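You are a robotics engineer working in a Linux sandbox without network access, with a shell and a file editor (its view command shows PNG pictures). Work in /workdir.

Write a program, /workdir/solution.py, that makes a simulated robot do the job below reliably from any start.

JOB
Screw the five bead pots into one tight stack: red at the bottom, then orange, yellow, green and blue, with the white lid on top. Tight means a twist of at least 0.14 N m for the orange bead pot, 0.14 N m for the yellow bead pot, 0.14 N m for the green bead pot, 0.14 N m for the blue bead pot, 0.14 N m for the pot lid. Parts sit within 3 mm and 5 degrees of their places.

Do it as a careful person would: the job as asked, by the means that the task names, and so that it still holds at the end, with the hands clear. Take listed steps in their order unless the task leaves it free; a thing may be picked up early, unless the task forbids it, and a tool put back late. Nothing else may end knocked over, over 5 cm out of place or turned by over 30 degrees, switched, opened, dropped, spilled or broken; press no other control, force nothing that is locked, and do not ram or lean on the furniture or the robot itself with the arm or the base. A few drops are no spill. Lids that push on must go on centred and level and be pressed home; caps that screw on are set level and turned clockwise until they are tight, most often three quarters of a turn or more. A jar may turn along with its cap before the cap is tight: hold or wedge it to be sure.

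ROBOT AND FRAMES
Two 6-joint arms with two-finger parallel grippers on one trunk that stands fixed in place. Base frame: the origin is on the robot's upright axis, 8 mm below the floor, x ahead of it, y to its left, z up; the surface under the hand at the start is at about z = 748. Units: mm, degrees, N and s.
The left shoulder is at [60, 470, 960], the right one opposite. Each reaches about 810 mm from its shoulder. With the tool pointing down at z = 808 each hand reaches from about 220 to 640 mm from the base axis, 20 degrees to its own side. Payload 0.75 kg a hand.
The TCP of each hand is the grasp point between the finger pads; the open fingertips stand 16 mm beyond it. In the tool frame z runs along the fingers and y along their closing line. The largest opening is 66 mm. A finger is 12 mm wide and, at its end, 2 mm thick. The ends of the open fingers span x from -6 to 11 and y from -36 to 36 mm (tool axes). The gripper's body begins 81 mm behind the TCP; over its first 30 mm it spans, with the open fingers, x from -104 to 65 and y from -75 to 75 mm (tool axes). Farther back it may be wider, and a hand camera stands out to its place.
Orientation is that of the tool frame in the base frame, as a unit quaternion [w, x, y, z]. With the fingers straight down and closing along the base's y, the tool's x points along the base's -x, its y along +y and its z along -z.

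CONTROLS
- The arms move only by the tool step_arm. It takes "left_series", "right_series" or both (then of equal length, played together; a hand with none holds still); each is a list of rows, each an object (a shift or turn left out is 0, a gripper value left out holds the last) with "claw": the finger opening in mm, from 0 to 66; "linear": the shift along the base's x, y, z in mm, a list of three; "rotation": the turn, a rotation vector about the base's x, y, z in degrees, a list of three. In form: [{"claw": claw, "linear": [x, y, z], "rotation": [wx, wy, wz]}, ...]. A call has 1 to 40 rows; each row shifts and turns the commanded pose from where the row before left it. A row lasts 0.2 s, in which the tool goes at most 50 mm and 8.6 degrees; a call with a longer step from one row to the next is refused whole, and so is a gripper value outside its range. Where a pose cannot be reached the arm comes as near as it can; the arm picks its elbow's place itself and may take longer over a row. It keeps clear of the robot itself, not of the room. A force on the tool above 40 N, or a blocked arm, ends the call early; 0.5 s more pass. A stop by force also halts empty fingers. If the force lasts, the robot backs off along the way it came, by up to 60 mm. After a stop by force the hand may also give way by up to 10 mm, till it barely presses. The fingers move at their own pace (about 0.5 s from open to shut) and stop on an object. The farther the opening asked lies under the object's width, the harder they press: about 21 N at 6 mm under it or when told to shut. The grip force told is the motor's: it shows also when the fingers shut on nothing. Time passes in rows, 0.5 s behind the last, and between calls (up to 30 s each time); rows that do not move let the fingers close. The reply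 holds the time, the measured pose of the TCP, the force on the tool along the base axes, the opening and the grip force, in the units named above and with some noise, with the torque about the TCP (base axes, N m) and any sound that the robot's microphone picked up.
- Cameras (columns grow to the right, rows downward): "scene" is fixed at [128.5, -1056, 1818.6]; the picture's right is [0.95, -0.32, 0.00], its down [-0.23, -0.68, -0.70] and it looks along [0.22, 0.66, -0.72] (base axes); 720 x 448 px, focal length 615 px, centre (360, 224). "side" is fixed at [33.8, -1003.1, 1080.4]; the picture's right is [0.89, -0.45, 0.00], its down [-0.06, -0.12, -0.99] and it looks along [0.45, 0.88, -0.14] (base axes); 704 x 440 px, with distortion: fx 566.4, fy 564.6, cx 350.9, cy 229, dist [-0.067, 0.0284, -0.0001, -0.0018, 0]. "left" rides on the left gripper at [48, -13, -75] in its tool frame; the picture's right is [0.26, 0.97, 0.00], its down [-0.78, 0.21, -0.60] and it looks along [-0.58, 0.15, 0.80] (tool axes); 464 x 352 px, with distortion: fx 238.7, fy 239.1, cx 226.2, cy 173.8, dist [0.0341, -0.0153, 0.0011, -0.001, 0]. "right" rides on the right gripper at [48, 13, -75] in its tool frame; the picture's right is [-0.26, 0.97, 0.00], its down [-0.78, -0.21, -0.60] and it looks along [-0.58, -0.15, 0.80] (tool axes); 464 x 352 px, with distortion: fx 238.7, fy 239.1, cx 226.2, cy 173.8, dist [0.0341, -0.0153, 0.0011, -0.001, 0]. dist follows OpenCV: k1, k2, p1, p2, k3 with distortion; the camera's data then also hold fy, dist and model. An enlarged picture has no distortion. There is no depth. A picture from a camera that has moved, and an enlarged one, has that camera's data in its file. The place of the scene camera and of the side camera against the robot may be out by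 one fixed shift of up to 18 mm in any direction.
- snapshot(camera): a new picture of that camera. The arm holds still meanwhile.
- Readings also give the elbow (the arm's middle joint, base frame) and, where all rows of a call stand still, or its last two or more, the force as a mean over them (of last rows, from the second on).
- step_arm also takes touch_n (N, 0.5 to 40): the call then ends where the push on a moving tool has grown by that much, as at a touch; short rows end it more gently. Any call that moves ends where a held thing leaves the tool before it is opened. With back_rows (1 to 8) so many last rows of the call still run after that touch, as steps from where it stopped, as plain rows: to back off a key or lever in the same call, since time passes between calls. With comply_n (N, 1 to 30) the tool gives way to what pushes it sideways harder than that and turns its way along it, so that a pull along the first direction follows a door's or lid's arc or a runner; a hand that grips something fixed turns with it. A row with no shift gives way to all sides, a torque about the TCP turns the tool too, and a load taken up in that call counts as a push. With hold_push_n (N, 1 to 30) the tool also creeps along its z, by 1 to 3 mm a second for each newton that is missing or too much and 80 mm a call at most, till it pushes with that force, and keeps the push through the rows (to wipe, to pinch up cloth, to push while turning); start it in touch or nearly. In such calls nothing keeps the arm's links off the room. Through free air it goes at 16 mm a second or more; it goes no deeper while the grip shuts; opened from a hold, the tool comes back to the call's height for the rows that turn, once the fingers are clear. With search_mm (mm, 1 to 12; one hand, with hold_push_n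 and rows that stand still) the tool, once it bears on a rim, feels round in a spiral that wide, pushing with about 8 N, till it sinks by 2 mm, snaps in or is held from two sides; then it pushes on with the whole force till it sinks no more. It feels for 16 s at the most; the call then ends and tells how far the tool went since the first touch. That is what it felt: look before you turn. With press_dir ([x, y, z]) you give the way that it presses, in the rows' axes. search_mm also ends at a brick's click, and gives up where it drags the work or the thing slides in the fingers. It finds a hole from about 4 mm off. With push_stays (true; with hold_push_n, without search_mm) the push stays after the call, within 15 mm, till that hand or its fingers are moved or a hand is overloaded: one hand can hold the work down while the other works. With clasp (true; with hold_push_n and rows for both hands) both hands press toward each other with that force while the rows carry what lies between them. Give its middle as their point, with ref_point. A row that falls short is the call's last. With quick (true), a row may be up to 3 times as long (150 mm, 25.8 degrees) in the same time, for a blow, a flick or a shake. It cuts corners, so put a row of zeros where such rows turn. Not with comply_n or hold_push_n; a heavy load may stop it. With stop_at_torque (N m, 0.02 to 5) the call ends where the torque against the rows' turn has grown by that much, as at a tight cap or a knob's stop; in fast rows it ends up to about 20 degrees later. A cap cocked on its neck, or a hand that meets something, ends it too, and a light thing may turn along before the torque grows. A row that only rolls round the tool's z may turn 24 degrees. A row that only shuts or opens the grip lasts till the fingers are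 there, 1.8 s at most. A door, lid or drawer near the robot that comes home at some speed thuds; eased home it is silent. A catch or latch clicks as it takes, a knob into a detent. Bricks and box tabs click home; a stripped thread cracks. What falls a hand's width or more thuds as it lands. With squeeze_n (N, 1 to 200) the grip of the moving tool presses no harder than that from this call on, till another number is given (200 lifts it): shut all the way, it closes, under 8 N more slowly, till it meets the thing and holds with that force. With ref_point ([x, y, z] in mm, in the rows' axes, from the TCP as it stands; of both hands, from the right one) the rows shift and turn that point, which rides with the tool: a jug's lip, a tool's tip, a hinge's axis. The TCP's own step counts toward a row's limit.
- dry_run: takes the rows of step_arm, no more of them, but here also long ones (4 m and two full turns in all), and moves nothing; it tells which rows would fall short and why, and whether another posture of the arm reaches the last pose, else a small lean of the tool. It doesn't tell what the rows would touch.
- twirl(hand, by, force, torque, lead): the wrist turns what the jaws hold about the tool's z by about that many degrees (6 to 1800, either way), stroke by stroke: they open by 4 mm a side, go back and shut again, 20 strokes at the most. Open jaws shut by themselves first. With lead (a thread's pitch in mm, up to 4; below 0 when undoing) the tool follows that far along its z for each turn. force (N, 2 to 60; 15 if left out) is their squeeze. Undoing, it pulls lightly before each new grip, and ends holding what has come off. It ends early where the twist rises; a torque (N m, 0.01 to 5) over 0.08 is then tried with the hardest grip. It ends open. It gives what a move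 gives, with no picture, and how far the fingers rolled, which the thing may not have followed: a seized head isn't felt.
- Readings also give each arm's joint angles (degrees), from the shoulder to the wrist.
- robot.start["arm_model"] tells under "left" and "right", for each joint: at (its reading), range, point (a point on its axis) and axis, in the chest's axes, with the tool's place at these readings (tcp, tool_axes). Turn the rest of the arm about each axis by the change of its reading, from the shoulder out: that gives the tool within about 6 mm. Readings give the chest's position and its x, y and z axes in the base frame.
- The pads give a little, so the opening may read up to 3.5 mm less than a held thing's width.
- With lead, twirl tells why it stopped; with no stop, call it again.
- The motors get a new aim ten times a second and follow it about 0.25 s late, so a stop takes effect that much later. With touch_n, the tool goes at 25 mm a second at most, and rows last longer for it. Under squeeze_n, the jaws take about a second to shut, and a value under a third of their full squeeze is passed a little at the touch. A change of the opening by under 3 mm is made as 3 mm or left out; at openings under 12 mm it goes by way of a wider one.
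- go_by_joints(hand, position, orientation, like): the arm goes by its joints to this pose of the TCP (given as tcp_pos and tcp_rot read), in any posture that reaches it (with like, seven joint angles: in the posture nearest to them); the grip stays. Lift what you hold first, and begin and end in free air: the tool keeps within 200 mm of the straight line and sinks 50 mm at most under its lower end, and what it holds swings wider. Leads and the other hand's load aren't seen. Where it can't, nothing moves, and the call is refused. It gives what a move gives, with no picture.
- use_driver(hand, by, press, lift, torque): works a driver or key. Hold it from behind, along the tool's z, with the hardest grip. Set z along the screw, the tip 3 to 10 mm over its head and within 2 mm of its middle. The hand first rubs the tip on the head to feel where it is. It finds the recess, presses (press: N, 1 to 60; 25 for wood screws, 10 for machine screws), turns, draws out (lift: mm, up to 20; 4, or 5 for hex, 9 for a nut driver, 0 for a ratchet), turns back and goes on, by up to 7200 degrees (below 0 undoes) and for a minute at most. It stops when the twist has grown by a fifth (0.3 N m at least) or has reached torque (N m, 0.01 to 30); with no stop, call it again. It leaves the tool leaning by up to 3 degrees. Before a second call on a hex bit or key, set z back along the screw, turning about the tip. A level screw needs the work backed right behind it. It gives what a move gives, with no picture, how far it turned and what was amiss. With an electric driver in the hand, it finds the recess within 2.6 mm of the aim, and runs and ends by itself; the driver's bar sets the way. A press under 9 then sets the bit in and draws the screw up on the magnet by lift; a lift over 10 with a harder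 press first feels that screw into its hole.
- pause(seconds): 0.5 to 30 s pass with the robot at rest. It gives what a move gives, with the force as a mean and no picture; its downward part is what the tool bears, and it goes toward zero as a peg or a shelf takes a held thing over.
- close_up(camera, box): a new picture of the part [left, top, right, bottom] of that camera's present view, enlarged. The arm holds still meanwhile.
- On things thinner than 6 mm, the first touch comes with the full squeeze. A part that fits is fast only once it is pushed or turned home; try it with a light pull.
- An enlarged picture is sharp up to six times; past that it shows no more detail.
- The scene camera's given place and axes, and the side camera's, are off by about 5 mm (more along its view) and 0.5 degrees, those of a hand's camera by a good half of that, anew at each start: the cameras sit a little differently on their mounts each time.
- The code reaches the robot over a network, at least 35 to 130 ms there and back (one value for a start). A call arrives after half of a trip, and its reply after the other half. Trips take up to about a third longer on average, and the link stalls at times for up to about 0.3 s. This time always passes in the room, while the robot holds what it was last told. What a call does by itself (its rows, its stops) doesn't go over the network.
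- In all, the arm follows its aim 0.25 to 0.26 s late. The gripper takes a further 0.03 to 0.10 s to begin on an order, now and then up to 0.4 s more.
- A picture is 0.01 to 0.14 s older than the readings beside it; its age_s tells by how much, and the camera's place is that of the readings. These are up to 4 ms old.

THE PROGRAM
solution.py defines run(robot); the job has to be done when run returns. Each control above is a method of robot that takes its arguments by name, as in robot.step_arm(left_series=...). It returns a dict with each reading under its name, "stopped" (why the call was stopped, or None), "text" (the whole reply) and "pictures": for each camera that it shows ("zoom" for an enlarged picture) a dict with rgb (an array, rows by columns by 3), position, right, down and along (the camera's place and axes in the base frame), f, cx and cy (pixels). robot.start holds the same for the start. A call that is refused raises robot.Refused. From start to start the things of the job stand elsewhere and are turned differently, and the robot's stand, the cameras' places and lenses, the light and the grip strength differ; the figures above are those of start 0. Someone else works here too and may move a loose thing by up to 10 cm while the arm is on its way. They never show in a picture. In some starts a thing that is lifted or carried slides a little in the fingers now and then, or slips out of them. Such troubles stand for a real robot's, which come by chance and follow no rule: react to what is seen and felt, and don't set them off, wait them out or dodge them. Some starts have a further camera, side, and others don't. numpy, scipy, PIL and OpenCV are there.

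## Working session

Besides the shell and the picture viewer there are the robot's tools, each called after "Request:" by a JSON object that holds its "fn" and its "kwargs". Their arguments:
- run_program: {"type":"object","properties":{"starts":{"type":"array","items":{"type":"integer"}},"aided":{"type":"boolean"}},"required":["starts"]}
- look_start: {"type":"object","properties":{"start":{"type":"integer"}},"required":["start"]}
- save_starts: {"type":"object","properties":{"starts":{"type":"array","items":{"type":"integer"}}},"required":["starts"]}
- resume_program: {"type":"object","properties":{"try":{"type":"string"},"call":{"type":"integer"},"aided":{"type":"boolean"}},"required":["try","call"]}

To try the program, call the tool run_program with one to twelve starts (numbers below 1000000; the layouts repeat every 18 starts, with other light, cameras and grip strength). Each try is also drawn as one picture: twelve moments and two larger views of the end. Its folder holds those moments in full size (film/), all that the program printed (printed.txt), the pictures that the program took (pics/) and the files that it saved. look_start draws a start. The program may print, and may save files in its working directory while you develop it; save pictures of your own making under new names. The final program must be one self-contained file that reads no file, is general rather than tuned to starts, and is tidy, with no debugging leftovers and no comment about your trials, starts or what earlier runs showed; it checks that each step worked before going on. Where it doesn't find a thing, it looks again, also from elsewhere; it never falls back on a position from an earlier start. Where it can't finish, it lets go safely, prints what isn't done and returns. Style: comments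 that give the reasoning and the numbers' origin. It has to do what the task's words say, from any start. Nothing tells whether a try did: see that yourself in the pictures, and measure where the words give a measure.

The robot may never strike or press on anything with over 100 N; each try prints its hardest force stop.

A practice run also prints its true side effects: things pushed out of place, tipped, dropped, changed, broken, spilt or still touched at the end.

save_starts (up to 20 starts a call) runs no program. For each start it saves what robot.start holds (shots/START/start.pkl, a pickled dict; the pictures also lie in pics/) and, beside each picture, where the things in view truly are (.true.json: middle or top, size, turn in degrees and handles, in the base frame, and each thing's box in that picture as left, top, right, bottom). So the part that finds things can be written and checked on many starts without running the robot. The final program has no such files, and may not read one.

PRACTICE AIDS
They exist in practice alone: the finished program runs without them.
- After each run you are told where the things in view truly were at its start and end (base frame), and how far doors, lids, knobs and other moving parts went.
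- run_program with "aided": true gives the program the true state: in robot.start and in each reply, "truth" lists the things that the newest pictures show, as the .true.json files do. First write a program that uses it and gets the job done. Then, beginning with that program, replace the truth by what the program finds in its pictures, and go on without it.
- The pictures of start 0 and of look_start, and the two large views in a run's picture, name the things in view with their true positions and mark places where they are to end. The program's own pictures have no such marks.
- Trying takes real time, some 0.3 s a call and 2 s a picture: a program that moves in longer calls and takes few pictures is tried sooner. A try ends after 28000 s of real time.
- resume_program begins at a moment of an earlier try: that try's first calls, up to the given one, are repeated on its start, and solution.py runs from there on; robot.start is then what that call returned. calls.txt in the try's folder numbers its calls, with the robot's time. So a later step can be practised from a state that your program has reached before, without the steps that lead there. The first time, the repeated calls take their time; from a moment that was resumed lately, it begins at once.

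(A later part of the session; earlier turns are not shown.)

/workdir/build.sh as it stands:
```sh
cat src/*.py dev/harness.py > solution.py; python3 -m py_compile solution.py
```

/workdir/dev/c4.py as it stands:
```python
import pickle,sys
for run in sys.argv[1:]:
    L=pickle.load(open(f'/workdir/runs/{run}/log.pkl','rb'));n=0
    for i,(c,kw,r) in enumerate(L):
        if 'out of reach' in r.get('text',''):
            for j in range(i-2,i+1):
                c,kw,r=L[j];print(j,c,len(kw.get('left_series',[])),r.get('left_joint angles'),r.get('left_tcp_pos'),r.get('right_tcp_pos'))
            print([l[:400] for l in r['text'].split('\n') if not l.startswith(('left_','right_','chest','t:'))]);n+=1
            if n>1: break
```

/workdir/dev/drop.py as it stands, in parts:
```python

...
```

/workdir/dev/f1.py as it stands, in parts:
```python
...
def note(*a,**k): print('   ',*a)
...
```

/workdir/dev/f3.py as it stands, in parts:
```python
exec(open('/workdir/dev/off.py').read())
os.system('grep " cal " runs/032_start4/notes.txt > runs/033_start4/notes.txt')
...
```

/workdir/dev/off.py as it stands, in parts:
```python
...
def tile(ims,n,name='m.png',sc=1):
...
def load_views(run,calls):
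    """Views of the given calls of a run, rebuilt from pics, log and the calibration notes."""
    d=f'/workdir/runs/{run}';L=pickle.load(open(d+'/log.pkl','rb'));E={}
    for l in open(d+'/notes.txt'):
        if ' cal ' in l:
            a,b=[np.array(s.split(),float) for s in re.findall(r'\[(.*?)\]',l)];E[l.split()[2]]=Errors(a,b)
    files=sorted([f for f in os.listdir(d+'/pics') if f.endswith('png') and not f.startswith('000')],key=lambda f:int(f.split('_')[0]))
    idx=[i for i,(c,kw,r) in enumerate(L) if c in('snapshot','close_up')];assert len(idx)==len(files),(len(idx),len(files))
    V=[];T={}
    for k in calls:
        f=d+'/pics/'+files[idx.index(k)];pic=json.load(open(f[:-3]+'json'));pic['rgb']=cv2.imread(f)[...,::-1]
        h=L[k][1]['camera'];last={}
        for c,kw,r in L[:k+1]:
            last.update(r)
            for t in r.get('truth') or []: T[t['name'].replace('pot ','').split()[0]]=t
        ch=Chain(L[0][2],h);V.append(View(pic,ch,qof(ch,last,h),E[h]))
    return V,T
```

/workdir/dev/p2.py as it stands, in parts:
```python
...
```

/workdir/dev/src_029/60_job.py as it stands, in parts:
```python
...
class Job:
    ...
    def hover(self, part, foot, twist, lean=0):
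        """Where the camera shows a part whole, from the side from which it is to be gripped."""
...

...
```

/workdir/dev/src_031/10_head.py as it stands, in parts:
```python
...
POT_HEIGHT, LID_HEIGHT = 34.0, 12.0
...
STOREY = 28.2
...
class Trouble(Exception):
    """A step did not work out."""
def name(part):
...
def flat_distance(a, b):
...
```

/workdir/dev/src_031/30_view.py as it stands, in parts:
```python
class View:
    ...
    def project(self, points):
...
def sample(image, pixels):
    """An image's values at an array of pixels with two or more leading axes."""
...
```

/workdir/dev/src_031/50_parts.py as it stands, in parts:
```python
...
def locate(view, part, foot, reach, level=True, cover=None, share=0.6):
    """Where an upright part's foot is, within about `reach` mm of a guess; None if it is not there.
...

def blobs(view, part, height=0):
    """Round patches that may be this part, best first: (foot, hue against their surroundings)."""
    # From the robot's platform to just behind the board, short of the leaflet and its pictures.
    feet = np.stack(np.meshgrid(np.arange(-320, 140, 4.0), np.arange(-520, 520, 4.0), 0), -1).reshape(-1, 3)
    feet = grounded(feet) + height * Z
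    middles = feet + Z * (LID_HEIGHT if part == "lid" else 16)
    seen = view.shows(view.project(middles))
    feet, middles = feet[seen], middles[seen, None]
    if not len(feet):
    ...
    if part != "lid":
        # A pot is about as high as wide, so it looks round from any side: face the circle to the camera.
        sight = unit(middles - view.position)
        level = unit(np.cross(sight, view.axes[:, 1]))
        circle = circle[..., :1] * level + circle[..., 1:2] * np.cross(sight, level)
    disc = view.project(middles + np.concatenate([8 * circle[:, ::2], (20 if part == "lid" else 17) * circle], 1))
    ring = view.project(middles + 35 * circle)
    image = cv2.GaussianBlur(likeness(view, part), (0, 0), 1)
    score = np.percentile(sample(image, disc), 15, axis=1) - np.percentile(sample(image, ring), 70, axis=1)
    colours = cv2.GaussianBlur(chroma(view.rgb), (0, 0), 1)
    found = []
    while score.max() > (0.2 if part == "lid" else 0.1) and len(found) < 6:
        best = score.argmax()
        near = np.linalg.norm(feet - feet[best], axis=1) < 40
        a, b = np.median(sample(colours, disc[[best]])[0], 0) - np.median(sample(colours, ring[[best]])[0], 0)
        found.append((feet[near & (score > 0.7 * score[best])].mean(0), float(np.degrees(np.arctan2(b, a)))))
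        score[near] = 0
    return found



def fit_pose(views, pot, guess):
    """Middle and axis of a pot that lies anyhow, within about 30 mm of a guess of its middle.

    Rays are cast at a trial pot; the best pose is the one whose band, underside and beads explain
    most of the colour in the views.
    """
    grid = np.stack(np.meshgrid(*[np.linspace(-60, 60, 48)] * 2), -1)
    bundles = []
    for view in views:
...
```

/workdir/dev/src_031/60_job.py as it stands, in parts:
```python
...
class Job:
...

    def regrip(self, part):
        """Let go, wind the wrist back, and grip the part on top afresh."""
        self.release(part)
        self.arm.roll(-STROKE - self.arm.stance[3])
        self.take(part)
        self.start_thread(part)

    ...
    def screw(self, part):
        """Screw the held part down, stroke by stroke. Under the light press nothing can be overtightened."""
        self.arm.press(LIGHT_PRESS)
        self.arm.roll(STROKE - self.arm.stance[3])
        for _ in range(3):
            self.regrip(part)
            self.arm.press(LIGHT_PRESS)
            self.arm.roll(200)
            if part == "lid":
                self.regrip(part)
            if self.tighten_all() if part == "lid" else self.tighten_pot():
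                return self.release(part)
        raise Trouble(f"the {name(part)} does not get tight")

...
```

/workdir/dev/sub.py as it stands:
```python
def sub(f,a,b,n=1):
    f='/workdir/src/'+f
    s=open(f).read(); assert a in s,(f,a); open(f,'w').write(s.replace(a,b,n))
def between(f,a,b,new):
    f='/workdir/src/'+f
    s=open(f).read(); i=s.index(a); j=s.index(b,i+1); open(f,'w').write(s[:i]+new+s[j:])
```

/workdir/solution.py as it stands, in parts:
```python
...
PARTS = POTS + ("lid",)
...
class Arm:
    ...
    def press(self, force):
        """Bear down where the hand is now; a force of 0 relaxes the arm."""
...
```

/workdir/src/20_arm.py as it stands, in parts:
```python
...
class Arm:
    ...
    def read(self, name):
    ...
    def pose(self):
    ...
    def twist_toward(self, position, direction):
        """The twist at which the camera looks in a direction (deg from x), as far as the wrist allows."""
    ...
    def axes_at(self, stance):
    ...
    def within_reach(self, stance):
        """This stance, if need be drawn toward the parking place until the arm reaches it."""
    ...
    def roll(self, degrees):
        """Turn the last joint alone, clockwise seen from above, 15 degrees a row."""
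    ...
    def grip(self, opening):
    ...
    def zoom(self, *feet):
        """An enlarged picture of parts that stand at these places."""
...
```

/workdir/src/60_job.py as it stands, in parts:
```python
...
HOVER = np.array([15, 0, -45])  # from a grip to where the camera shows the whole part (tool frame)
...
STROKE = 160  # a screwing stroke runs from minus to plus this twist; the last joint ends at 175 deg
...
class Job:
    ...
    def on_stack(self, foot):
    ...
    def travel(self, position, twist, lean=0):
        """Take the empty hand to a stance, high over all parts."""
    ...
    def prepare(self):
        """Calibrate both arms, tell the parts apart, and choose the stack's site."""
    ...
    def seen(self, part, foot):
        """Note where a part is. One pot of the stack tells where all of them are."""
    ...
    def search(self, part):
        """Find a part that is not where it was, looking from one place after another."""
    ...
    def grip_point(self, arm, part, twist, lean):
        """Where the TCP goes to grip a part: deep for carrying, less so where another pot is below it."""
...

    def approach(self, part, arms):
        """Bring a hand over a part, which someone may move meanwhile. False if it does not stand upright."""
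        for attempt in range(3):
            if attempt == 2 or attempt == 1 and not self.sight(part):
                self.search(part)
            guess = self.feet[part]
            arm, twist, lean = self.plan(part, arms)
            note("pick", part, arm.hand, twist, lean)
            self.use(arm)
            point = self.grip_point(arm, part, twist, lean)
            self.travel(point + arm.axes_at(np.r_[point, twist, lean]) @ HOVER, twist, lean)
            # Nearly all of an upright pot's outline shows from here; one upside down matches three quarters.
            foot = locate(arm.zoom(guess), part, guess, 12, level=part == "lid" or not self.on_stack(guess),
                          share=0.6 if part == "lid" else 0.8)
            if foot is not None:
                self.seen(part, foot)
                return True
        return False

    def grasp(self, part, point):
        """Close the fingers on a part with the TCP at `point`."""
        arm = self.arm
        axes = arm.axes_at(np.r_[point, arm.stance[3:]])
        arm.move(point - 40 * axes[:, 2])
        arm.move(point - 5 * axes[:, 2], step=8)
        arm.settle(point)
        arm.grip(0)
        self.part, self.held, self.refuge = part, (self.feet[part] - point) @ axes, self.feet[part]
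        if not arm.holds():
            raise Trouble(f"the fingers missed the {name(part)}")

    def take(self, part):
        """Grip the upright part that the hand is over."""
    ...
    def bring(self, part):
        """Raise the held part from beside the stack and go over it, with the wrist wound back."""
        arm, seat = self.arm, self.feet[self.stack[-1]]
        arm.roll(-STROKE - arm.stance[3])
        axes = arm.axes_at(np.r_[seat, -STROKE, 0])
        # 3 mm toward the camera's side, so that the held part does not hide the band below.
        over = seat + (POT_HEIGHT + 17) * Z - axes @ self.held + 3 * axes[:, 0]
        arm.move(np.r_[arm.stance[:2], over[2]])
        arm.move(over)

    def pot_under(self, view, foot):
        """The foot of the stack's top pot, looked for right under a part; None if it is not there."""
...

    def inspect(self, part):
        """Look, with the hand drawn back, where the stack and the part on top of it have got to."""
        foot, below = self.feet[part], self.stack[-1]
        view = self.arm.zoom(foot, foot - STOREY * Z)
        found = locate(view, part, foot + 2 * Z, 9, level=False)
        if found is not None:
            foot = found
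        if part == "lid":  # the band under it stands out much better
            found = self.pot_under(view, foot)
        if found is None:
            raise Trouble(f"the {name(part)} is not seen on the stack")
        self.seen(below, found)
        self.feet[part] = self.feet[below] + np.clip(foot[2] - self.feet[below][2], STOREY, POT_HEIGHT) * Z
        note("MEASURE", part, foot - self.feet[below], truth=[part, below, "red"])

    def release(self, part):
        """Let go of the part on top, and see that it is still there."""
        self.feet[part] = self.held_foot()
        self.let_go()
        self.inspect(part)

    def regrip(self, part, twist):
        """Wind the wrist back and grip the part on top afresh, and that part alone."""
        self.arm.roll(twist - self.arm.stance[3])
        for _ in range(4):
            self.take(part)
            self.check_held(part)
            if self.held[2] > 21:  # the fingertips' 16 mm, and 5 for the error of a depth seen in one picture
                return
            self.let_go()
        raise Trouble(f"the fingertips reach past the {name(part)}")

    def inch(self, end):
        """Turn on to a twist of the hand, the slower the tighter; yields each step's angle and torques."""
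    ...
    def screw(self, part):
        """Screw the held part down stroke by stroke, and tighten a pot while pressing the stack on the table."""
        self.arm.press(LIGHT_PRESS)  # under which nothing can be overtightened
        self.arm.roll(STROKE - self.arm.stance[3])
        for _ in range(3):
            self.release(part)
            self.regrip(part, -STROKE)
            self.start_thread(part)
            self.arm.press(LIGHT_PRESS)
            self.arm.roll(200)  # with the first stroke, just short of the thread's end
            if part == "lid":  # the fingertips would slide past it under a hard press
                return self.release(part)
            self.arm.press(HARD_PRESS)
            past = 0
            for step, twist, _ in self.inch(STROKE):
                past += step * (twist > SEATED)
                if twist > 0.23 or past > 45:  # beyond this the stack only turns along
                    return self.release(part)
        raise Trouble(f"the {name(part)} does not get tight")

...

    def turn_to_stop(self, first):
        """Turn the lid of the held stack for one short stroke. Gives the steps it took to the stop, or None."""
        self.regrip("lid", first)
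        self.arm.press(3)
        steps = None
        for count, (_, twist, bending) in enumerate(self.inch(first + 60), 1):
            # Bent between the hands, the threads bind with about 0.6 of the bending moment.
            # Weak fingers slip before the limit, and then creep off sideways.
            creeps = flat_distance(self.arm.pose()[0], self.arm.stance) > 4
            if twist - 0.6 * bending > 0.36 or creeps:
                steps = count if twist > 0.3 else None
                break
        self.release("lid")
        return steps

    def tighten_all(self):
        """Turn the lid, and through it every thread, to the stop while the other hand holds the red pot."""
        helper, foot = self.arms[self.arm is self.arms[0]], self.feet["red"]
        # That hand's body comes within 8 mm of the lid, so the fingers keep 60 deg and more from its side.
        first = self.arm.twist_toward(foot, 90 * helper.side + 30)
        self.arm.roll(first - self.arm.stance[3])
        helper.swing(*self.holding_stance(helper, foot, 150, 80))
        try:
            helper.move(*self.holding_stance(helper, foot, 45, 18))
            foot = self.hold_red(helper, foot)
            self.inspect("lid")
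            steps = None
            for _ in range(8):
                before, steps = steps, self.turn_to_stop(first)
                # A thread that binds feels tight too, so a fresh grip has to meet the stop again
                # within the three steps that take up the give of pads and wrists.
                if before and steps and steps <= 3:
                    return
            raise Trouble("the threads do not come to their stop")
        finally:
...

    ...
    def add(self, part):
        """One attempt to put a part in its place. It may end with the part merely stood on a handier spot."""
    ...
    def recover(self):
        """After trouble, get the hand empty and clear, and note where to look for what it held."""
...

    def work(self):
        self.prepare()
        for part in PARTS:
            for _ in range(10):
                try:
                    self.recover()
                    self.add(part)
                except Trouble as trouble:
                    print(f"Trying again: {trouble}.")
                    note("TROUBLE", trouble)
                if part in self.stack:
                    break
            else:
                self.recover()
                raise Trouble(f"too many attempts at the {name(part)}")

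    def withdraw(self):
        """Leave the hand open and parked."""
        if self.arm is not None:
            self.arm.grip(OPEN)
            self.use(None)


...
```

View /workdir/m.png

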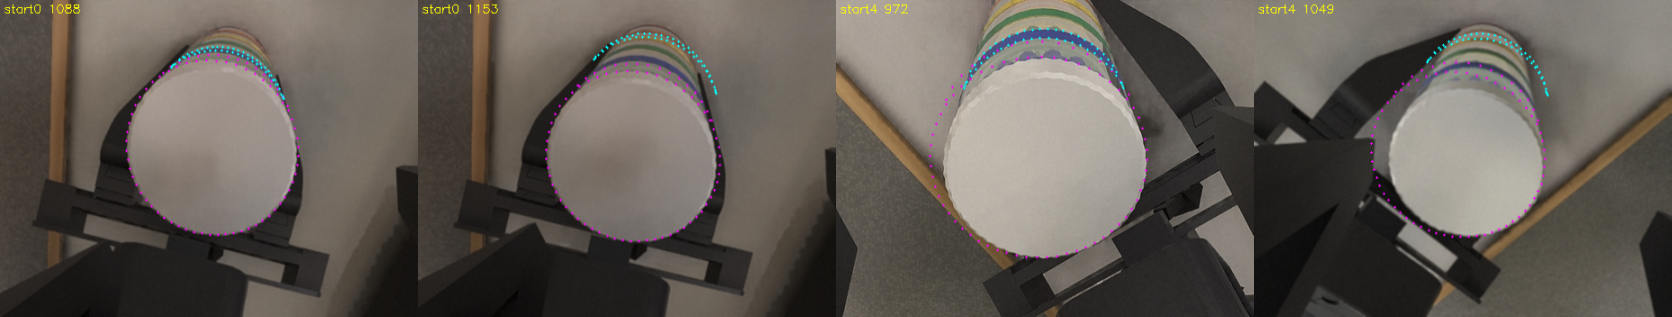

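```bash
cd /workdir && python3 - <<'E'
exec(open('/workdir/dev/sub.py').read())
f='60_job.py'
between(f,'    def inspect(self, part):','    def release(self, part):','''    def inspect(self, part):
        """Look, with the hand drawn back, where the stack and the part on top of it have got to."""
        foot, below = self.feet[part], self.stack[-1]
        view = self.arm.zoom(foot, foot - STOREY * Z)
        found = locate(view, part, foot, 9, level=part == "lid")
        if part == "lid":  # the band under it stands out much better
            guesses = [foot] if found is None else [foot, found]
            found = next((np.r_[pot[:2], foot[2]] for guess in guesses
                          if (pot := self.pot_under(view, guess)) is not None), None)
        if found is None:
            raise Trouble(f"the {name(part)} is not seen on the stack")
        self.seen(below, found)
        self.feet[part] = found
        note("MEASURE", part, found - self.feet[below], truth=[part, below, "red"])

''')
sub(f,'''    def regrip(self, part, twist):
        """Wind the wrist back and grip the part on top afresh, and that part alone."""
        self.arm.roll(twist - self.arm.stance[3])''','''    def regrip(self, part):
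        """Wind the wrist back and grip the part on top afresh, and that part alone."""
        self.arm.roll(-STROKE - self.arm.stance[3])''')
sub(f,'self.regrip(part, -STROKE)','self.regrip(part)')
sub(f,'''        self.regrip("lid", first)
''','''        self.arm.roll(first - self.arm.stance[3])
        self.take("lid")
''')
sub(f,'''        first = self.arm.twist_toward(foot, 90 * helper.side + 30)
        self.arm.roll(first - self.arm.stance[3])
''','''        first = self.arm.twist_toward(foot, 90 * helper.side + 30)
        self.hover("lid", first, 0)
''')
sub(f,'''            point = self.grip_point(arm, part, twist, lean)
            self.travel(point + arm.axes_at(np.r_[point, twist, lean]) @ HOVER, twist, lean)
''','''            self.hover(part, twist, lean)
''')
sub(f,'''    def approach(self, part, arms):''','''    def hover(self, part, twist, lean):
        """Go to just short of a grip."""
        stance = np.r_[self.grip_point(self.arm, part, twist, lean), twist, lean]
        stance[:3] += self.arm.axes_at(stance) @ HOVER
        self.travel(self.arm.within_reach(stance)[:3], twist, lean)

    def approach(self, part, arms):''')
sub(f,'(self.feet[part] - point) @ axes, self.feet[part]','(self.feet[part] - arm.pose()[0]) @ axes, self.feet[part]')
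sub(f,'''        # 3 mm toward the camera's side, so that the held part does not hide the band below.
        over = seat + (POT_HEIGHT + 17) * Z''','''        # 27 mm clear is more than a pot can slide down in the fingers. 3 mm toward the camera's
        # side, the held part does not hide the band below.
        over = seat + (POT_HEIGHT + 27) * Z''')
E
sh build.sh
```

```text
(no output)
```

Request:
{"fn": "run_program", "kwargs": {"starts": [0,14,4,2,6,9], "aided": true}}

```text
start 0: the program ran to its end; ended at 1681 s after 1303 calls; force stops 0; side effects: none; picture: runs/035_start0/film.png
truly, at the start (base frame, mm): red bead pot middle [514.0, 17.0, 773.0], turned -90.0 degrees; orange bead pot middle [553.0, -184.0, 773.0], turned -90.0 degrees; yellow bead pot middle [484.0, 137.0, 773.0], turned -90.0 degrees; green bead pot middle [484.0, -103.0, 773.0], turned -90.0 degrees; blue bead pot middle [555.0, 216.0, 773.0], turned -90.0 degrees; pot lid middle [574.0, -59.0, 762.0], turned -90.0 degrees; brass rod middle [425.0, -868.0, 815.0], turned -91.0 degrees; brass rod middle [424.0, -916.0, 815.0], turned -91.0 degrees; slate foot middle [312.0, -914.0, 769.0], turned -91.0 degrees; rod block middle [424.0, -916.0, 765.0], turned -91.0 degrees; sun catcher board middle [312.0, -914.0, 752.0], turned -91.0 degrees; brass rod middle [424.0, -964.0, 815.0], turned -91.0 degrees; bead pot board middle [514.0, 17.0, 752.0], turned -90.0 degrees
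truly, at the end (base frame, mm): red bead pot middle [349.0, -5.0, 765.0], turned -14.0 degrees; orange bead pot middle [349.0, -5.0, 793.0], turned 16.0 degrees; yellow bead pot middle [349.0, -5.0, 821.0], turned 28.0 degrees; green bead pot middle [349.0, -5.0, 849.0], turned 126.0 degrees; blue bead pot middle [349.0, -5.0, 877.0], turned 102.0 degrees; pot lid middle [349.0, -5.0, 895.0], turned -151.0 degrees
The stack is complete and tight.

start 14: the program ran to its end; ended at 1438 s after 1113 calls; force stops 0; side effects: none; picture: runs/035_start14/film.png
truly, at the start (base frame, mm): red bead pot middle [541.0, -11.0, 767.0], turned -90.0 degrees; orange bead pot middle [580.0, -211.0, 767.0], turned -90.0 degrees; yellow bead pot middle [511.0, 109.0, 767.0], turned -90.0 degrees; green bead pot middle [511.0, -131.0, 767.0], turned -90.0 degrees; blue bead pot middle [581.0, 189.0, 767.0], turned -90.0 degrees; pot lid middle [601.0, -86.0, 756.0], turned -90.0 degrees; bead pot board middle [541.0, -11.0, 746.0], turned -90.0 degrees
truly, at the end (base frame, mm): red bead pot middle [323.0, -13.0, 759.0], turned 154.0 degrees; orange bead pot middle [323.0, -13.0, 787.0], turned 149.0 degrees; yellow bead pot middle [323.0, -13.0, 815.0], turned 106.0 degrees; green bead pot middle [323.0, -13.0, 843.0], turned 175.0 degrees; blue bead pot middle [323.0, -13.0, 871.0], turned 135.0 degrees; pot lid middle [323.0, -13.0, 889.0], turned -131.0 degrees
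The stack is complete and tight.

start 4: the program ran to its end; ended at 1437 s after 1086 calls; force stops 0; side effects: none; picture: runs/035_start4/film.png
truly, at the start (base frame, mm): red bead pot middle [514.0, 25.0, 774.0], turned -85.0 degrees; orange bead pot middle [570.0, -171.0, 774.0], turned -85.0 degrees; yellow bead pot middle [474.0, 142.0, 774.0], turned -85.0 degrees; green bead pot middle [494.0, -97.0, 774.0], turned -85.0 degrees; blue bead pot middle [538.0, 227.0, 774.0], turned -85.0 degrees; pot lid middle [580.0, -45.0, 764.0], turned -85.0 degrees; bead pot board middle [514.0, 25.0, 754.0], turned -85.0 degrees
truly, at the end (base frame, mm): red bead pot middle [315.0, 1.0, 766.0], turned 66.0 degrees; orange bead pot middle [315.0, 1.0, 795.0], turned 92.0 degrees; yellow bead pot middle [315.0, 1.0, 823.0], turned 101.0 degrees; green bead pot middle [315.0, 1.0, 851.0], turned 168.0 degrees; blue bead pot middle [315.0, 1.0, 879.0], turned 170.0 degrees; pot lid middle [315.0, 1.0, 897.0], turned -124.0 degrees
The stack is complete and tight.

start 2: the program ran to its end; ended at 1184 s after 886 calls; force stops 0; side effects: none; picture: runs/035_start2/film.png
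truly, at the start (base frame, mm): red bead pot middle [516.0, 19.0, 770.0], turned -93.0 degrees; orange bead pot middle [544.0, -183.0, 770.0], turned -93.0 degrees; yellow bead pot middle [493.0, 141.0, 770.0], turned -93.0 degrees; green bead pot middle [479.0, -99.0, 770.0], turned -93.0 degrees; blue bead pot middle [567.0, 216.0, 770.0], turned -93.0 degrees; pot lid middle [571.0, -59.0, 759.0], turned -93.0 degrees; bead pot board middle [516.0, 19.0, 749.0], turned -93.0 degrees
truly, at the end (base frame, mm): red bead pot middle [311.0, 6.0, 762.0], turned 62.0 degrees; orange bead pot middle [311.0, 6.0, 790.0], turned 93.0 degrees; yellow bead pot middle [311.0, 6.0, 818.0], turned 105.0 degrees; green bead pot middle [311.0, 6.0, 846.0], turned -178.0 degrees; blue bead pot middle [311.0, 6.0, 875.0], turned 169.0 degrees; pot lid middle [571.0, -59.0, 759.0], turned -93.0 degrees
Trying again: the right arm: out of reach.
Trying again: the right arm: out of reach.
Trying again: the right arm: out of reach.
Trying again: the right arm: out of reach.
Trying again: the right arm: out of reach.
Trying again: the right arm: out of reach.
Trying again: the right arm: out of reach.
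Trying again: the right arm: out of reach.
Trying again: the right arm: out of reach.
Trying again: the right arm: out of reach.
Gave up: too many attempts at the lid.
Not screwed tight in the stack: lid.

start 6: the program ran to its end; ended at 1569 s after 1195 calls; force stops 0; side effects: none; picture: runs/035_start6/film.png
truly, at the start (base frame, mm): red bead pot middle [523.0, 2.0, 761.0], turned -86.0 degrees; orange bead pot middle [578.0, -195.0, 761.0], turned -86.0 degrees; yellow bead pot middle [485.0, 119.0, 761.0], turned -86.0 degrees; green bead pot middle [502.0, -120.0, 761.0], turned -86.0 degrees; blue bead pot middle [549.0, 204.0, 761.0], turned -86.0 degrees; pot lid middle [589.0, -69.0, 750.0], turned -86.0 degrees; bead pot board middle [523.0, 2.0, 740.0], turned -86.0 degrees
truly, at the end (base frame, mm): red bead pot middle [305.0, -5.0, 753.0], turned 22.0 degrees; orange bead pot middle [305.0, -5.0, 781.0], turned 56.0 degrees; yellow bead pot middle [305.0, -5.0, 809.0], turned 63.0 degrees; green bead pot middle [305.0, -5.0, 838.0], turned 153.0 degrees; blue bead pot middle [305.0, -5.0, 866.0], turned 144.0 degrees; pot lid middle [305.0, -5.0, 883.0], turned -129.0 degrees
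The stack is complete and tight.

start 9: the program ran to its end; ended at 1434 s after 1125 calls; force stops 0; side effects: none; picture: runs/035_start9/film.png
truly, at the start (base frame, mm): red bead pot middle [500.0, 7.0, 759.0], turned -95.0 degrees; orange bead pot middle [521.0, -196.0, 759.0], turned -95.0 degrees; yellow bead pot middle [481.0, 129.0, 759.0], turned -95.0 degrees; green bead pot middle [459.0, -110.0, 759.0], turned -95.0 degrees; blue bead pot middle [558.0, 202.0, 759.0], turned -95.0 degrees; pot lid middle [553.0, -74.0, 748.0], turned -95.0 degrees; bead pot board middle [500.0, 7.0, 738.0], turned -95.0 degrees
truly, at the end (base frame, mm): red bead pot middle [325.0, -13.0, 751.0], turned -8.0 degrees; orange bead pot middle [325.0, -13.0, 779.0], turned 15.0 degrees; yellow bead pot middle [325.0, -13.0, 808.0], turned 4.0 degrees; green bead pot middle [325.0, -13.0, 836.0], turned 138.0 degrees; blue bead pot middle [325.0, -13.0, 864.0], turned 136.0 degrees; pot lid middle [325.0, -13.0, 881.0], turned -128.0 degrees
The stack is complete and tight.
```

```bash
cd /workdir && rm -rf dev/src_035; cp -r src dev/src_035; python3 dev/sum.py 035; python3 dev/p2.py 035 | awk '{if(NF>7){printf "%s %s .. %s %s %s |",$1,$2,$(NF-2),$(NF-1),$NF}else if(/start/){printf "\n%s",$0}else printf "%s |",$0}' | tr -s ' '; echo; grep -E "RESTORE|sight|LOST" runs/035*/notes.txt | cut -c10-100; grep -m3 -B2 TROUBLE runs/035_start2/notes.txt | cut -c1-100; python3 dev/c4.py 035_start2 | head -8 | cut -c1-600
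```

```text
035_start0 o n2 531/541 | y n2 529/540 | g n2 532/540 | b n2 536/540 | l n2 472/540 grip 21.1
035_start14 o n2 529/541 | y n2 532/540 | g n2 526/539 | b n2 534/541 | l n2 501/540 grip 22.2
035_start2 o n2 532/535 | y n2 535/536 | g n2 533/534 | b n2 534/534 grip 33.0
035_start4 o n2 533/540 | y n2 532/540 | g n2 533/540 | b n2 532/539 | l n2 506/539 grip 33.3
035_start6 o n2 539/540 | y n2 532/540 | g n2 532/539 | b n2 534/541 | l n2 496/539 grip 33.0
035_start9 o n2 534/540 | y n2 538/540 | g n2 533/541 | b n2 535/540 | l n2 498/540 grip 32.8

035_start0 (1.3,24.5) a472 6/6 .. 15/3 21/5 24/4 |a530 26/28 .. 27/16 25/15 49/6 | a539 36/6 30/5 35/6 41/8 | a539 31/9 28/4 36/4 41/9 43/3 | a539 36/6 29/6 37/5 43/8 | a539 33/7 28/3 35/4 42/1 | a539 35/6 30/6 41/7 |
035_start14 (1.,22.9) a501 13/7 .. 31/12 30/14 32/14 | a535 32/4 32/8 32/7 53/3 | a540 51/3 |
035_start4 (-0.2,23.2) a506 2/22 .. 24/9 25/8 25/9 | a537 25/28 25/29 50/20 | a539 49/10 |
035_start6 (0.4,22.6) a496 2/5 .. 23/12 23/11 23/12 | a538 23/32 24/29 51/27 79/8 | a539 70/7 |
035_start9 (1.7,22.3) a498 4/15 .. 27/15 26/7 79/4 | a541 76/5 |
start0/notes.txt:#165 sight red [-200.5   76.    -8. ] 0.11
start0/notes.txt:#170 RESTORE [-203.7   81.1   86.     0.     0. ] [-179.1  -10.5   -8. ]
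start14/notes.txt:#113 sight red [-72.9 -71.1   0. ] -23.28
start2/notes.txt:#110 sight red [24. 54.  0.] -3.60
start6/notes.txt:#175 sight red [-261.3   45.6   -8. ] -4.20
start6/notes.txt:#220 RESTORE [-267.    43.2   86.     0.     0. ] [-177.3    7.6   -8. ]
#768 loc blue [-204.6  -25.3  102.2] 0.92
#768 pick lid right -40 0
#773 TROUBLE the right arm: out of reach
--
#780 loc blue [-204.5  -25.3  101.9] 0.92
#780 pick lid right -40 0
#785 TROUBLE the right arm: out of reach
--
#792 loc blue [-204.7  -25.4  102.2] 0.93
#792 pick lid right -40 0
#797 TROUBLE the right arm: out of reach
771 step_arm 0 [17.5, -22.3, 0.0, 128.2, -1.9, 73.3, -3.6] [283.7, 406.1, 978.4] [212.3, -69.6, 956.0]
772 go_by_joints 0 [17.5, -22.3, 0.0, 128.2, -1.9, 73.3, -3.6] [283.7, 406.1, 978.4] [212.1, -70.3, 954.6]
773 step_arm 0 [17.5, -22.3, 0.0, 128.2, -1.9, 73.3, -3.6] [283.7, 406.1, 978.4] [212.0, -72.5, 842.0]
["right hand out of reach, approached as far as the arm can: row 7 (row 7: the arm would meet the robot's body; short by 15.0 mm and 0.0 degrees)", "right joints allow a turn about the tool's z of: [0.0, -130.0]"]
783 step_arm 0 [17.5, -22.3, 0.0, 128.2, -1.9, 73.3, -3.6] [283.7, 406.1, 978.4] [212.4, -71.3, 956.1]
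784 go_by_joints 0 [17.5, -22.3, 0.0, 128.2, -1.9, 73.3, -3.6] [283.7, 406.1, 978.4] [213.4, -71.2, 956.2]
785 step_arm 0 [17.5, -22.3, 0.0, 128.2, -1.9, 73.3, -3.6] [283.7, 406.1, 978.4] [211.0, -73.6, 850.3]
["right hand out of reach, approached as far as the arm can: row 7 (row 7: the arm would meet the robot's body; short by 22.0 mm and 0.0 degrees)", "right joints allow a turn about the tool's z of: [0.0, -130.0]"]
```

```bash
cd /workdir && sed -n '/^#175/,/^#220/p' runs/035_start6/notes.txt | cut -c1-90; cat > dev/f4.py <<'E'
exec(open('/workdir/dev/off.py').read())
def note(*a,**k): pass
src=open('/workdir/src/50_parts.py').read();src=src[src.index('def blobs'):src.index('def fit_pose')]
VAR={'now':src}
for k,o in ((3,0.1),(3,0),(2,0)):
    VAR['%g,%g'%(k,o)]=src.replace("    colours =","    score=np.minimum(score,%g*(np.percentile(sample(image, disc), 15, axis=1)-sample(image, ring).max(1))+%g)\n    colours ="%(k,o))
F={}
for k,s in VAR.items(): g=dict(globals());exec(s,g);F[k]=g['blobs']
R={k:np.zeros(3,int) for k in F};n=0
for d in sorted(glob.glob('/workdir/runs/029*')+glob.glob('/workdir/runs/031*')+glob.glob('/workdir/runs/035*')):
    run=d[14:];L=pickle.load(open(d+'/log.pkl','rb'))
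    V,T=load_views(run,[i for i,l in enumerate(L[:103]) if l[0]=='snapshot'])
    for v in V:
        n+=1
        for k,f in F.items():
            b=[flat_distance(x[0],(60,-75))<15 for x in f(v,'lid')]
            R[k]+=[bool(b) and b[0],bool(b) and not b[0],len(b)-sum(b)]
print(n,R)
E
python3 dev/f4.py
```

```text
#175 sight red [-261.3   45.6   -8. ] -4.20
#175 pick red left 0 0
#180 loc red [-267.3   43.6   -8. ] 0.90
#180 pick orange right 0 10
#189 loc orange [  40.  -200.4    0. ] 0.95
#195 settle 0 [-0.5 -0.   0.3] [9.  3.9]
#203 loc orange [  29.3 -220.8   10.1] 0.93
#203 held orange [ 2.6  0.2 22.5] 48.6 32.8
#213 pick red right 0 0
#220 loc red [-267.    43.2   -9.1] 0.85
321 {'now': array([127, 111, 198]), '3,0.1': array([129,  29,  37]), '3,0': array([129,  29,  37]), '2,0': array([129,  25,  33])}
```

```bash
cd /workdir && python3 - <<'E'
s=open('dev/f4.py').read()
s=s.replace("((3,0.1),(3,0),(2,0))","((3,0),)").replace("VAR={'now':src}","VAR={};ims=[]")
s=s.replace("            R[k]+=","""            for x,ok in zip(f(v,'lid'),b):
                if not ok: ims.append(cv2.getRectSubPix(np.uint8(v.rgb),(100,100),tuple(map(float,v.project(x[0]+12*Z)))))
            R[k]+=""")+"tile(ims,13)\n"
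open('dev/f5.py','w').write(s)
E
python3 dev/f5.py
```

```text
321 {'3,0': array([129,  29,  37])}
```

View /workdir/m.png

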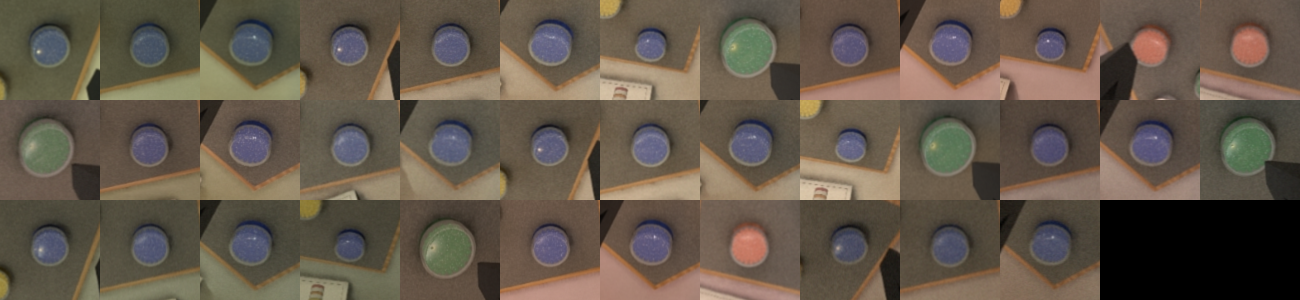

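```bash
cd /workdir && python3 - <<'E'
exec(open('/workdir/dev/sub.py').read())
f='50_parts.py'
sub(f,'''    score = np.percentile(sample(image, disc), 15, axis=1) - np.percentile(sample(image, ring), 70, axis=1)
''','''    # The lid has to stand out all round, or a patch of table between black fingers would pass for it.
    score = (np.percentile(sample(image, disc), 15, axis=1)
             - np.percentile(sample(image, ring), 100 if part == "lid" else 70, axis=1))
''')
sub(f,'score.max() > (0.2 if part == "lid" else 0.1) and','score.max() > 0.1 and')
f='60_job.py'
between(f,'    def turn_to_stop(self, first):','    def tighten_all(self):','''    def turn_to_stop(self, first):
        """Turn the lid of the held stack for one short stroke, or to the stop. Gives each step's twist."""
        self.arm.roll(first - self.arm.stance[3])
        self.take("lid")
        self.arm.press(3)
        twists = []
        for _, twist, bending in self.inch(first + 60):
            twists.append(twist)
            # Bent between the hands, the threads bind with up to 0.6 of the bending moment.
            # Weak fingers slip before the limit, and then creep off sideways.
            if twist - 0.6 * bending > 0.34 or flat_distance(self.arm.pose()[0], self.arm.stance) > 4:
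                break
        self.release("lid")
        return twists

''')
between(f,'            steps = None\n','            raise Trouble("the threads do not','''            twists = [0]
            for _ in range(8):
                before, twists = twists[-1], self.turn_to_stop(first)
                # A thread that binds feels tight too, so a fresh grip has to meet the stop again
                # within the three steps that take up the give of pads and wrists.
                if min(before, max(twists[:3])) > 0.3:
                    return
''')
between(f,'    def work(self):','    def withdraw(self):','''    def work(self):
        self.prepare()
        for part in PARTS:
            troubles = 0
            for _ in range(12):
                try:
                    self.recover()
                    if troubles >= 2 and not self.on_stack(self.feet[part]):
                        troubles = 0
                        self.search(part)  # it may not be where it is thought to be
                    self.add(part)
                except Trouble as trouble:
                    troubles += 1
                    print(f"Trying again: {trouble}.")
                    note("TROUBLE", trouble)
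                if part in self.stack:
                    break
            else:
                self.recover()
                raise Trouble(f"too many attempts at the {name(part)}")

''')
E
sh build.sh; cat dev/drop.py >> solution.py
```

```text
(no output)
```

Request:
{"fn": "run_program", "kwargs": {"starts": [2,3,7,10], "aided": true}}

```text
start 2: the program ran to its end; ended at 1302 s after 749 calls; force stops 0; side effects: none; picture: runs/036_start2/film.png
truly, at the start (base frame, mm): red bead pot middle [516.0, 19.0, 770.0], turned -93.0 degrees; orange bead pot middle [544.0, -183.0, 770.0], turned -93.0 degrees; yellow bead pot middle [493.0, 141.0, 770.0], turned -93.0 degrees; green bead pot middle [479.0, -99.0, 770.0], turned -93.0 degrees; blue bead pot middle [567.0, 216.0, 770.0], turned -93.0 degrees; pot lid middle [571.0, -59.0, 759.0], turned -93.0 degrees; bead pot board middle [516.0, 19.0, 749.0], turned -93.0 degrees
truly, at the end (base frame, mm): red bead pot middle [342.0, -4.0, 762.0], turned -108.0 degrees; orange bead pot middle [379.0, -32.0, 772.0], turned 169.0 degrees; yellow bead pot middle [493.0, 141.0, 770.0], turned -93.0 degrees; green bead pot middle [479.0, -99.0, 770.0], turned -93.0 degrees; blue bead pot middle [567.0, 216.0, 770.0], turned -93.0 degrees; pot lid middle [571.0, -59.0, 759.0], turned -93.0 degrees
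Trying again: dropped orange.
Trying again: the right hand cannot reach [-166.  -35.   90.  -88.  -42.].
Trying again: the right hand cannot reach [-167.  -37.   90.  -89.  -42.].
Trying again: the right hand cannot reach [-168.  -38.   90.  -91.  -42.].
Trying again: the right hand cannot reach [-168.  -38.   90.  -91.  -42.].
Trying again: the right hand cannot reach [-166.  -35.   90.  -88.  -42.].
Trying again: the right hand cannot reach [-167.  -37.   90.  -89.  -42.].
Trying again: the right hand cannot reach [-167.  -36.   90.  -89.  -42.].
Trying again: the right hand cannot reach [-167.  -37.   90.  -90.  -42.].
Trying again: the right hand cannot reach [-167.  -37.   90.  -89.  -42.].
Trying again: the right hand cannot reach [-167.  -36.   90.  -89.  -42.].
Trying again: the right hand cannot reach [-167.  -36.   90.  -89.  -42.].
Gave up: too many attempts at the orange pot.
Not screwed tight in the stack: orange pot, yellow pot, green pot, blue pot, lid.

start 3: the program ran to its end; ended at 2566 s after 1629 calls; force stops 0; side effects: none; picture: runs/036_start3/film.png
truly, at the start (base frame, mm): red bead pot middle [521.0, -4.0, 774.0], turned -94.0 degrees; orange bead pot middle [547.0, -206.0, 774.0], turned -94.0 degrees; yellow bead pot middle [500.0, 118.0, 774.0], turned -94.0 degrees; green bead pot middle [483.0, -121.0, 774.0], turned -94.0 degrees; blue bead pot middle [575.0, 193.0, 774.0], turned -94.0 degrees; pot lid middle [575.0, -83.0, 763.0], turned -94.0 degrees; brass rod middle [366.0, -887.0, 816.0], turned -95.0 degrees; brass rod middle [361.0, -935.0, 816.0], turned -95.0 degrees; rod block middle [361.0, -935.0, 766.0], turned -95.0 degrees; slate foot middle [250.0, -924.0, 770.0], turned -95.0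 degrees; brass rod middle [357.0, -982.0, 816.0], turned -95.0 degrees; sun catcher board middle [250.0, -924.0, 753.0], turned -95.0 degrees; bead pot board middle [521.0, -4.0, 753.0], turned -94.0 degrees
truly, at the end (base frame, mm): red bead pot middle [330.0, -2.0, 766.0], turned 174.0 degrees; orange bead pot middle [330.0, -2.0, 794.0], turned -166.0 degrees; yellow bead pot middle [330.0, -2.0, 822.0], turned 160.0 degrees; green bead pot middle [441.0, -215.0, 766.0], turned -125.0 degrees; blue bead pot middle [591.0, 210.0, 774.0], turned -87.0 degrees; pot lid middle [627.0, -64.0, 763.0], turned -87.0 degrees
Trying again: dropped orange.
Trying again: dropped yellow.
Trying again: dropped green.
Trying again: the right arm: out of reach.
Trying again: the right arm: out of reach.
Trying again: the right arm: out of reach.
Gave up: too many attempts at the green pot.
Not screwed tight in the stack: green pot, blue pot, lid.

start 7: the program ran to its end; ended at 2036 s after 1272 calls; force stops 0; side effects: none; picture: runs/036_start7/film.png
truly, at the start (base frame, mm): red bead pot middle [504.0, 18.0, 764.0], turned -85.0 degrees; orange bead pot middle [563.0, -177.0, 764.0], turned -85.0 degrees; yellow bead pot middle [463.0, 135.0, 764.0], turned -85.0 degrees; green bead pot middle [486.0, -104.0, 764.0], turned -85.0 degrees; blue bead pot middle [525.0, 221.0, 764.0], turned -85.0 degrees; pot lid middle [571.0, -51.0, 753.0], turned -85.0 degrees; bead pot board middle [504.0, 18.0, 743.0], turned -85.0 degrees
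truly, at the end (base frame, mm): red bead pot middle [329.0, 6.0, 756.0], turned 180.0 degrees; orange bead pot middle [329.0, 6.0, 784.0], turned 80.0 degrees; yellow bead pot middle [310.0, 249.0, 764.0], turned 50.0 degrees; green bead pot middle [486.0, -104.0, 764.0], turned -85.0 degrees; blue bead pot middle [525.0, 221.0, 764.0], turned -85.0 degrees; pot lid middle [571.0, -51.0, 753.0], turned -85.0 degrees
Trying again: dropped orange.
Trying again: dropped yellow.
Trying again: there is no free place on the board.
Trying again: there is no free place on the board.
Trying again: there is no free place on the board.
Trying again: there is no free place on the board.
Trying again: there is no free place on the board.
Trying again: there is no free place on the board.
Trying again: there is no free place on the board.
Trying again: there is no free place on the board.
Trying again: there is no free place on the board.
Trying again: there is no free place on the board.
Trying again: there is no free place on the board.
Gave up: too many attempts at the yellow pot.
Not screwed tight in the stack: yellow pot, green pot, blue pot, lid.

start 10: the program ran to its end; ended at 3079 s after 1555 calls; force stops 0; side effects: none; picture: runs/036_start10/film.png
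truly, at the start (base frame, mm): red bead pot middle [510.0, 38.0, 758.0], turned -88.0 degrees; orange bead pot middle [556.0, -161.0, 758.0], turned -88.0 degrees; yellow bead pot middle [477.0, 157.0, 758.0], turned -88.0 degrees; green bead pot middle [484.0, -83.0, 758.0], turned -88.0 degrees; blue bead pot middle [544.0, 239.0, 758.0], turned -88.0 degrees; pot lid middle [573.0, -35.0, 747.0], turned -88.0 degrees; bead pot board middle [510.0, 38.0, 737.0], turned -88.0 degrees
truly, at the end (base frame, mm): red bead pot middle [342.0, -7.0, 750.0], turned -109.0 degrees; orange bead pot middle [268.0, -156.0, 758.0], turned -67.0 degrees; yellow bead pot middle [477.0, 157.0, 758.0], turned -88.0 degrees; green bead pot middle [484.0, -83.0, 758.0], turned -88.0 degrees; blue bead pot middle [544.0, 239.0, 758.0], turned -88.0 degrees; pot lid middle [573.0, -35.0, 747.0], turned -88.0 degrees
Trying again: dropped orange.
Trying again: there is no free place on the board.
Trying again: there is no free place on the board.
Trying again: the right arm: out of reach.
Trying again: there is no free place on the board.
Trying again: there is no free place on the board.
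Trying again: there is no free place on the board.
Trying again: there is no free place on the board.
Trying again: there is no free place on the board.
Trying again: there is no free place on the board.
Trying again: there is no free place on the board.
Trying again: there is no free place on the board.
Gave up: too many attempts at the orange pot.
Not screwed tight in the stack: orange pot, yellow pot, green pot, blue pot, lid.
```

```bash
cd /workdir && grep -h -E "LANDED" runs/036*/notes.txt | cut -c1-50; awk '/DROP green/{f=1} f' runs/036_start3/notes.txt | grep -v settle | cut -c1-100 | head -42; python3 - <<'E'
import pickle
L=pickle.load(open('/workdir/runs/036_start3/log.pkl','rb'));last={}
for i,(c,kw,r) in enumerate(L):
    for t in r.get('truth') or []:
        if t['name'] in('bead pot board','green bead pot'):
            v=(round(t['centre'][0]/8),round(t['centre'][1]/8),round(t['tilt']/20))
            if last.get(t['name'])!=v: print(i,t['name'][:2],[int(x) for x in t['centre']],t['tilt'],end='; ')
            last[t['name']]=v
E
```

```text
#220 LANDED | ora 264 -149 758 y-68 t90 | red 342 
#200 LANDED | ora 379 -32 772 y169 t124 | red 342 
#188 LANDED | ora 264 -100 766 y98 t180 | red 330 
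#550 LANDED | yel 404 142 770 y-74 t166 | red 328 
#913 LANDED | gre 318 -115 766 y41 t180 | red 330 
#196 LANDED | ora 368 -189 756 y-36 t180 | red 333
#585 LANDED | yel 313 253 764 y51 t90 | red 329 6 
#907 DROP green [-190.8  -38.7  126.1  -15.1   37. ] 0.85
#913 LANDED | gre 318 -115 766 y41 t180 | red 330 -2 766 y174 t0
#913 TROUBLE dropped green
#913 LOST green [-190.5  -28.8  131.1]
#917 pick green right 0 0
#920 loc green [-199.3  -34.7   97.2] 0.27
#956 sight green [-196. -126.   -8.] 174.29
#956 pick green right 0 0
#961 loc green [-188.4 -118.3   -8. ] 0.47
#998 sight green [-196. -126.   -8.] 179.64
#998 pick green right 0 0
#1003 loc green [-188.5 -118.4   -8. ] 0.48
#1014 pose [-194.9 -125.6    9.1] [177.5 144.3] -52.39
#1014 STAND right 93.01 20 -42
#1039 pick yellow right 0 0
#1046 loc yellow [-190.6  -11.6   50.4] 0.93
#1046 pick green right 0 0
#1053 loc green [ -84.6 -131.3    0. ] 0.08
#1054 sight green [ -96.  -105.1    0. ] 148.24
#1054 pick green right 0 0
#1061 loc green [-92.1 -97.7   0. ] 0.74
#1066 sight green [ -94.4 -108.8    0. ] 151.71
#1066 pick green right 0 0
#1071 loc green [-91.8 -97.4   0. ] 0.75
#1082 pose [ -95.5 -102.2    8.4] [179.  188.6] -51.55
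#1082 STAND right -139.10 -42 42
#1110 pick yellow right 0 0
#1118 loc yellow [-190.7  -11.4   50.5] 0.94
#1118 pick green right 0 0
#1125 loc green [ -85.1 -209.4    0. ] 0.61
#1126 sight green [ -91.3 -211.3    0. ] 145.36
#1126 pick green right 0 0
#1133 loc green [ -84.7 -207.5    0. ] 0.70
#1138 sight green [ -89.1 -216.     0. ] 150.36
#1138 pick green right 0 0
#1143 loc green [ -84.9 -207.3    0. ] 0.75
#1154 pose [ -88.7 -211.     8.2] [178.1  34.3] -50.31
#1154 STAND right 5.42 -20 42
#1182 TROUBLE the right arm: out of reach
#1187 REFUSED
#1189 TROUBLE the right arm: out of reach
#1194 REFUSED
0 gr [483, -121, 774] 0; 0 be [521, -4, 753] 0; 899 gr [401, -143, 787] 0; 901 gr [319, -169, 786] 0; 904 gr [320, -166, 875] 37; 906 gr [327, -29, 872] 36; 908 gr [317, -110, 768] 176; 1026 gr [318, -117, 768] 177; 1027 gr [318, -116, 768] 177; 1028 gr [378, -120, 767] 177; 1030 gr [434, -116, 767] 176; 1030 be [561, 7, 753] 0; 1032 gr [432, -109, 783] 117; 1037 gr [418, -99, 766] 180; 1099 gr [426, -158, 780] 180; 1101 gr [435, -218, 780] 180; 1103 gr [436, -219, 793] 96; 1105 gr [437, -219, 782] 96; 1108 gr [437, -212, 776] 108; 1109 gr [416, -209, 766] 180; 1178 gr [425, -214, 767] 180; 1180 gr [435, -220, 768] 180; 1182 gr [442, -215, 786] 127; 1184 gr [434, -216, 793] 126; 1185 gr [441, -216, 775] 137; 1189 gr [435, -212, 775] 141; 1190 gr [423, -215, 775] 142; 1191 gr [430, -220, 777] 141; 1192 gr [436, -210, 774] 146; 1197 gr [423, -218, 774] 150; 1198 gr [429, -220, 776] 150; 1199 gr [437, -216, 772] 157; 1200 gr [434, -212, 772] 158; 1204 gr [430, -209, 766] 180; 1266 gr [432, -214, 776] 179; 1270 gr [433, -222, 791] 120; 1275 gr [443, -203, 769] 168; 1338 gr [433, -200, 795] 107; 1343 gr [424, -203, 774] 90; 1401 gr [424, -204, 774] 90; 1404 gr [429, -202, 784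] 90; 1407 gr [437, -200, 785] 90; 1408 gr [437, -200, 791] 31; 1410 gr [436, -201, 780] 31; 1413 gr [415, -210, 766] 0; 1472 gr [424, -215, 776] 0; 1474 gr [434, -220, 778] 0; 1476 gr [434, -219, 792] 0; 1477 gr [434, -220, 792] 1; 1545 gr [434, -219, 776] 0; 1546 gr [433, -220, 776] 0; 1547 gr [433, -218, 794] 2; 1550 gr [431, -220, 772] 3; 1613 gr [435, -219, 777] 0; 1614 gr [436, -220, 777] 0; 1615 gr [437, -217, 794] 2; 1618 gr [436, -218, 773] 2; 1620 gr [441, -215, 766] 0; 
```

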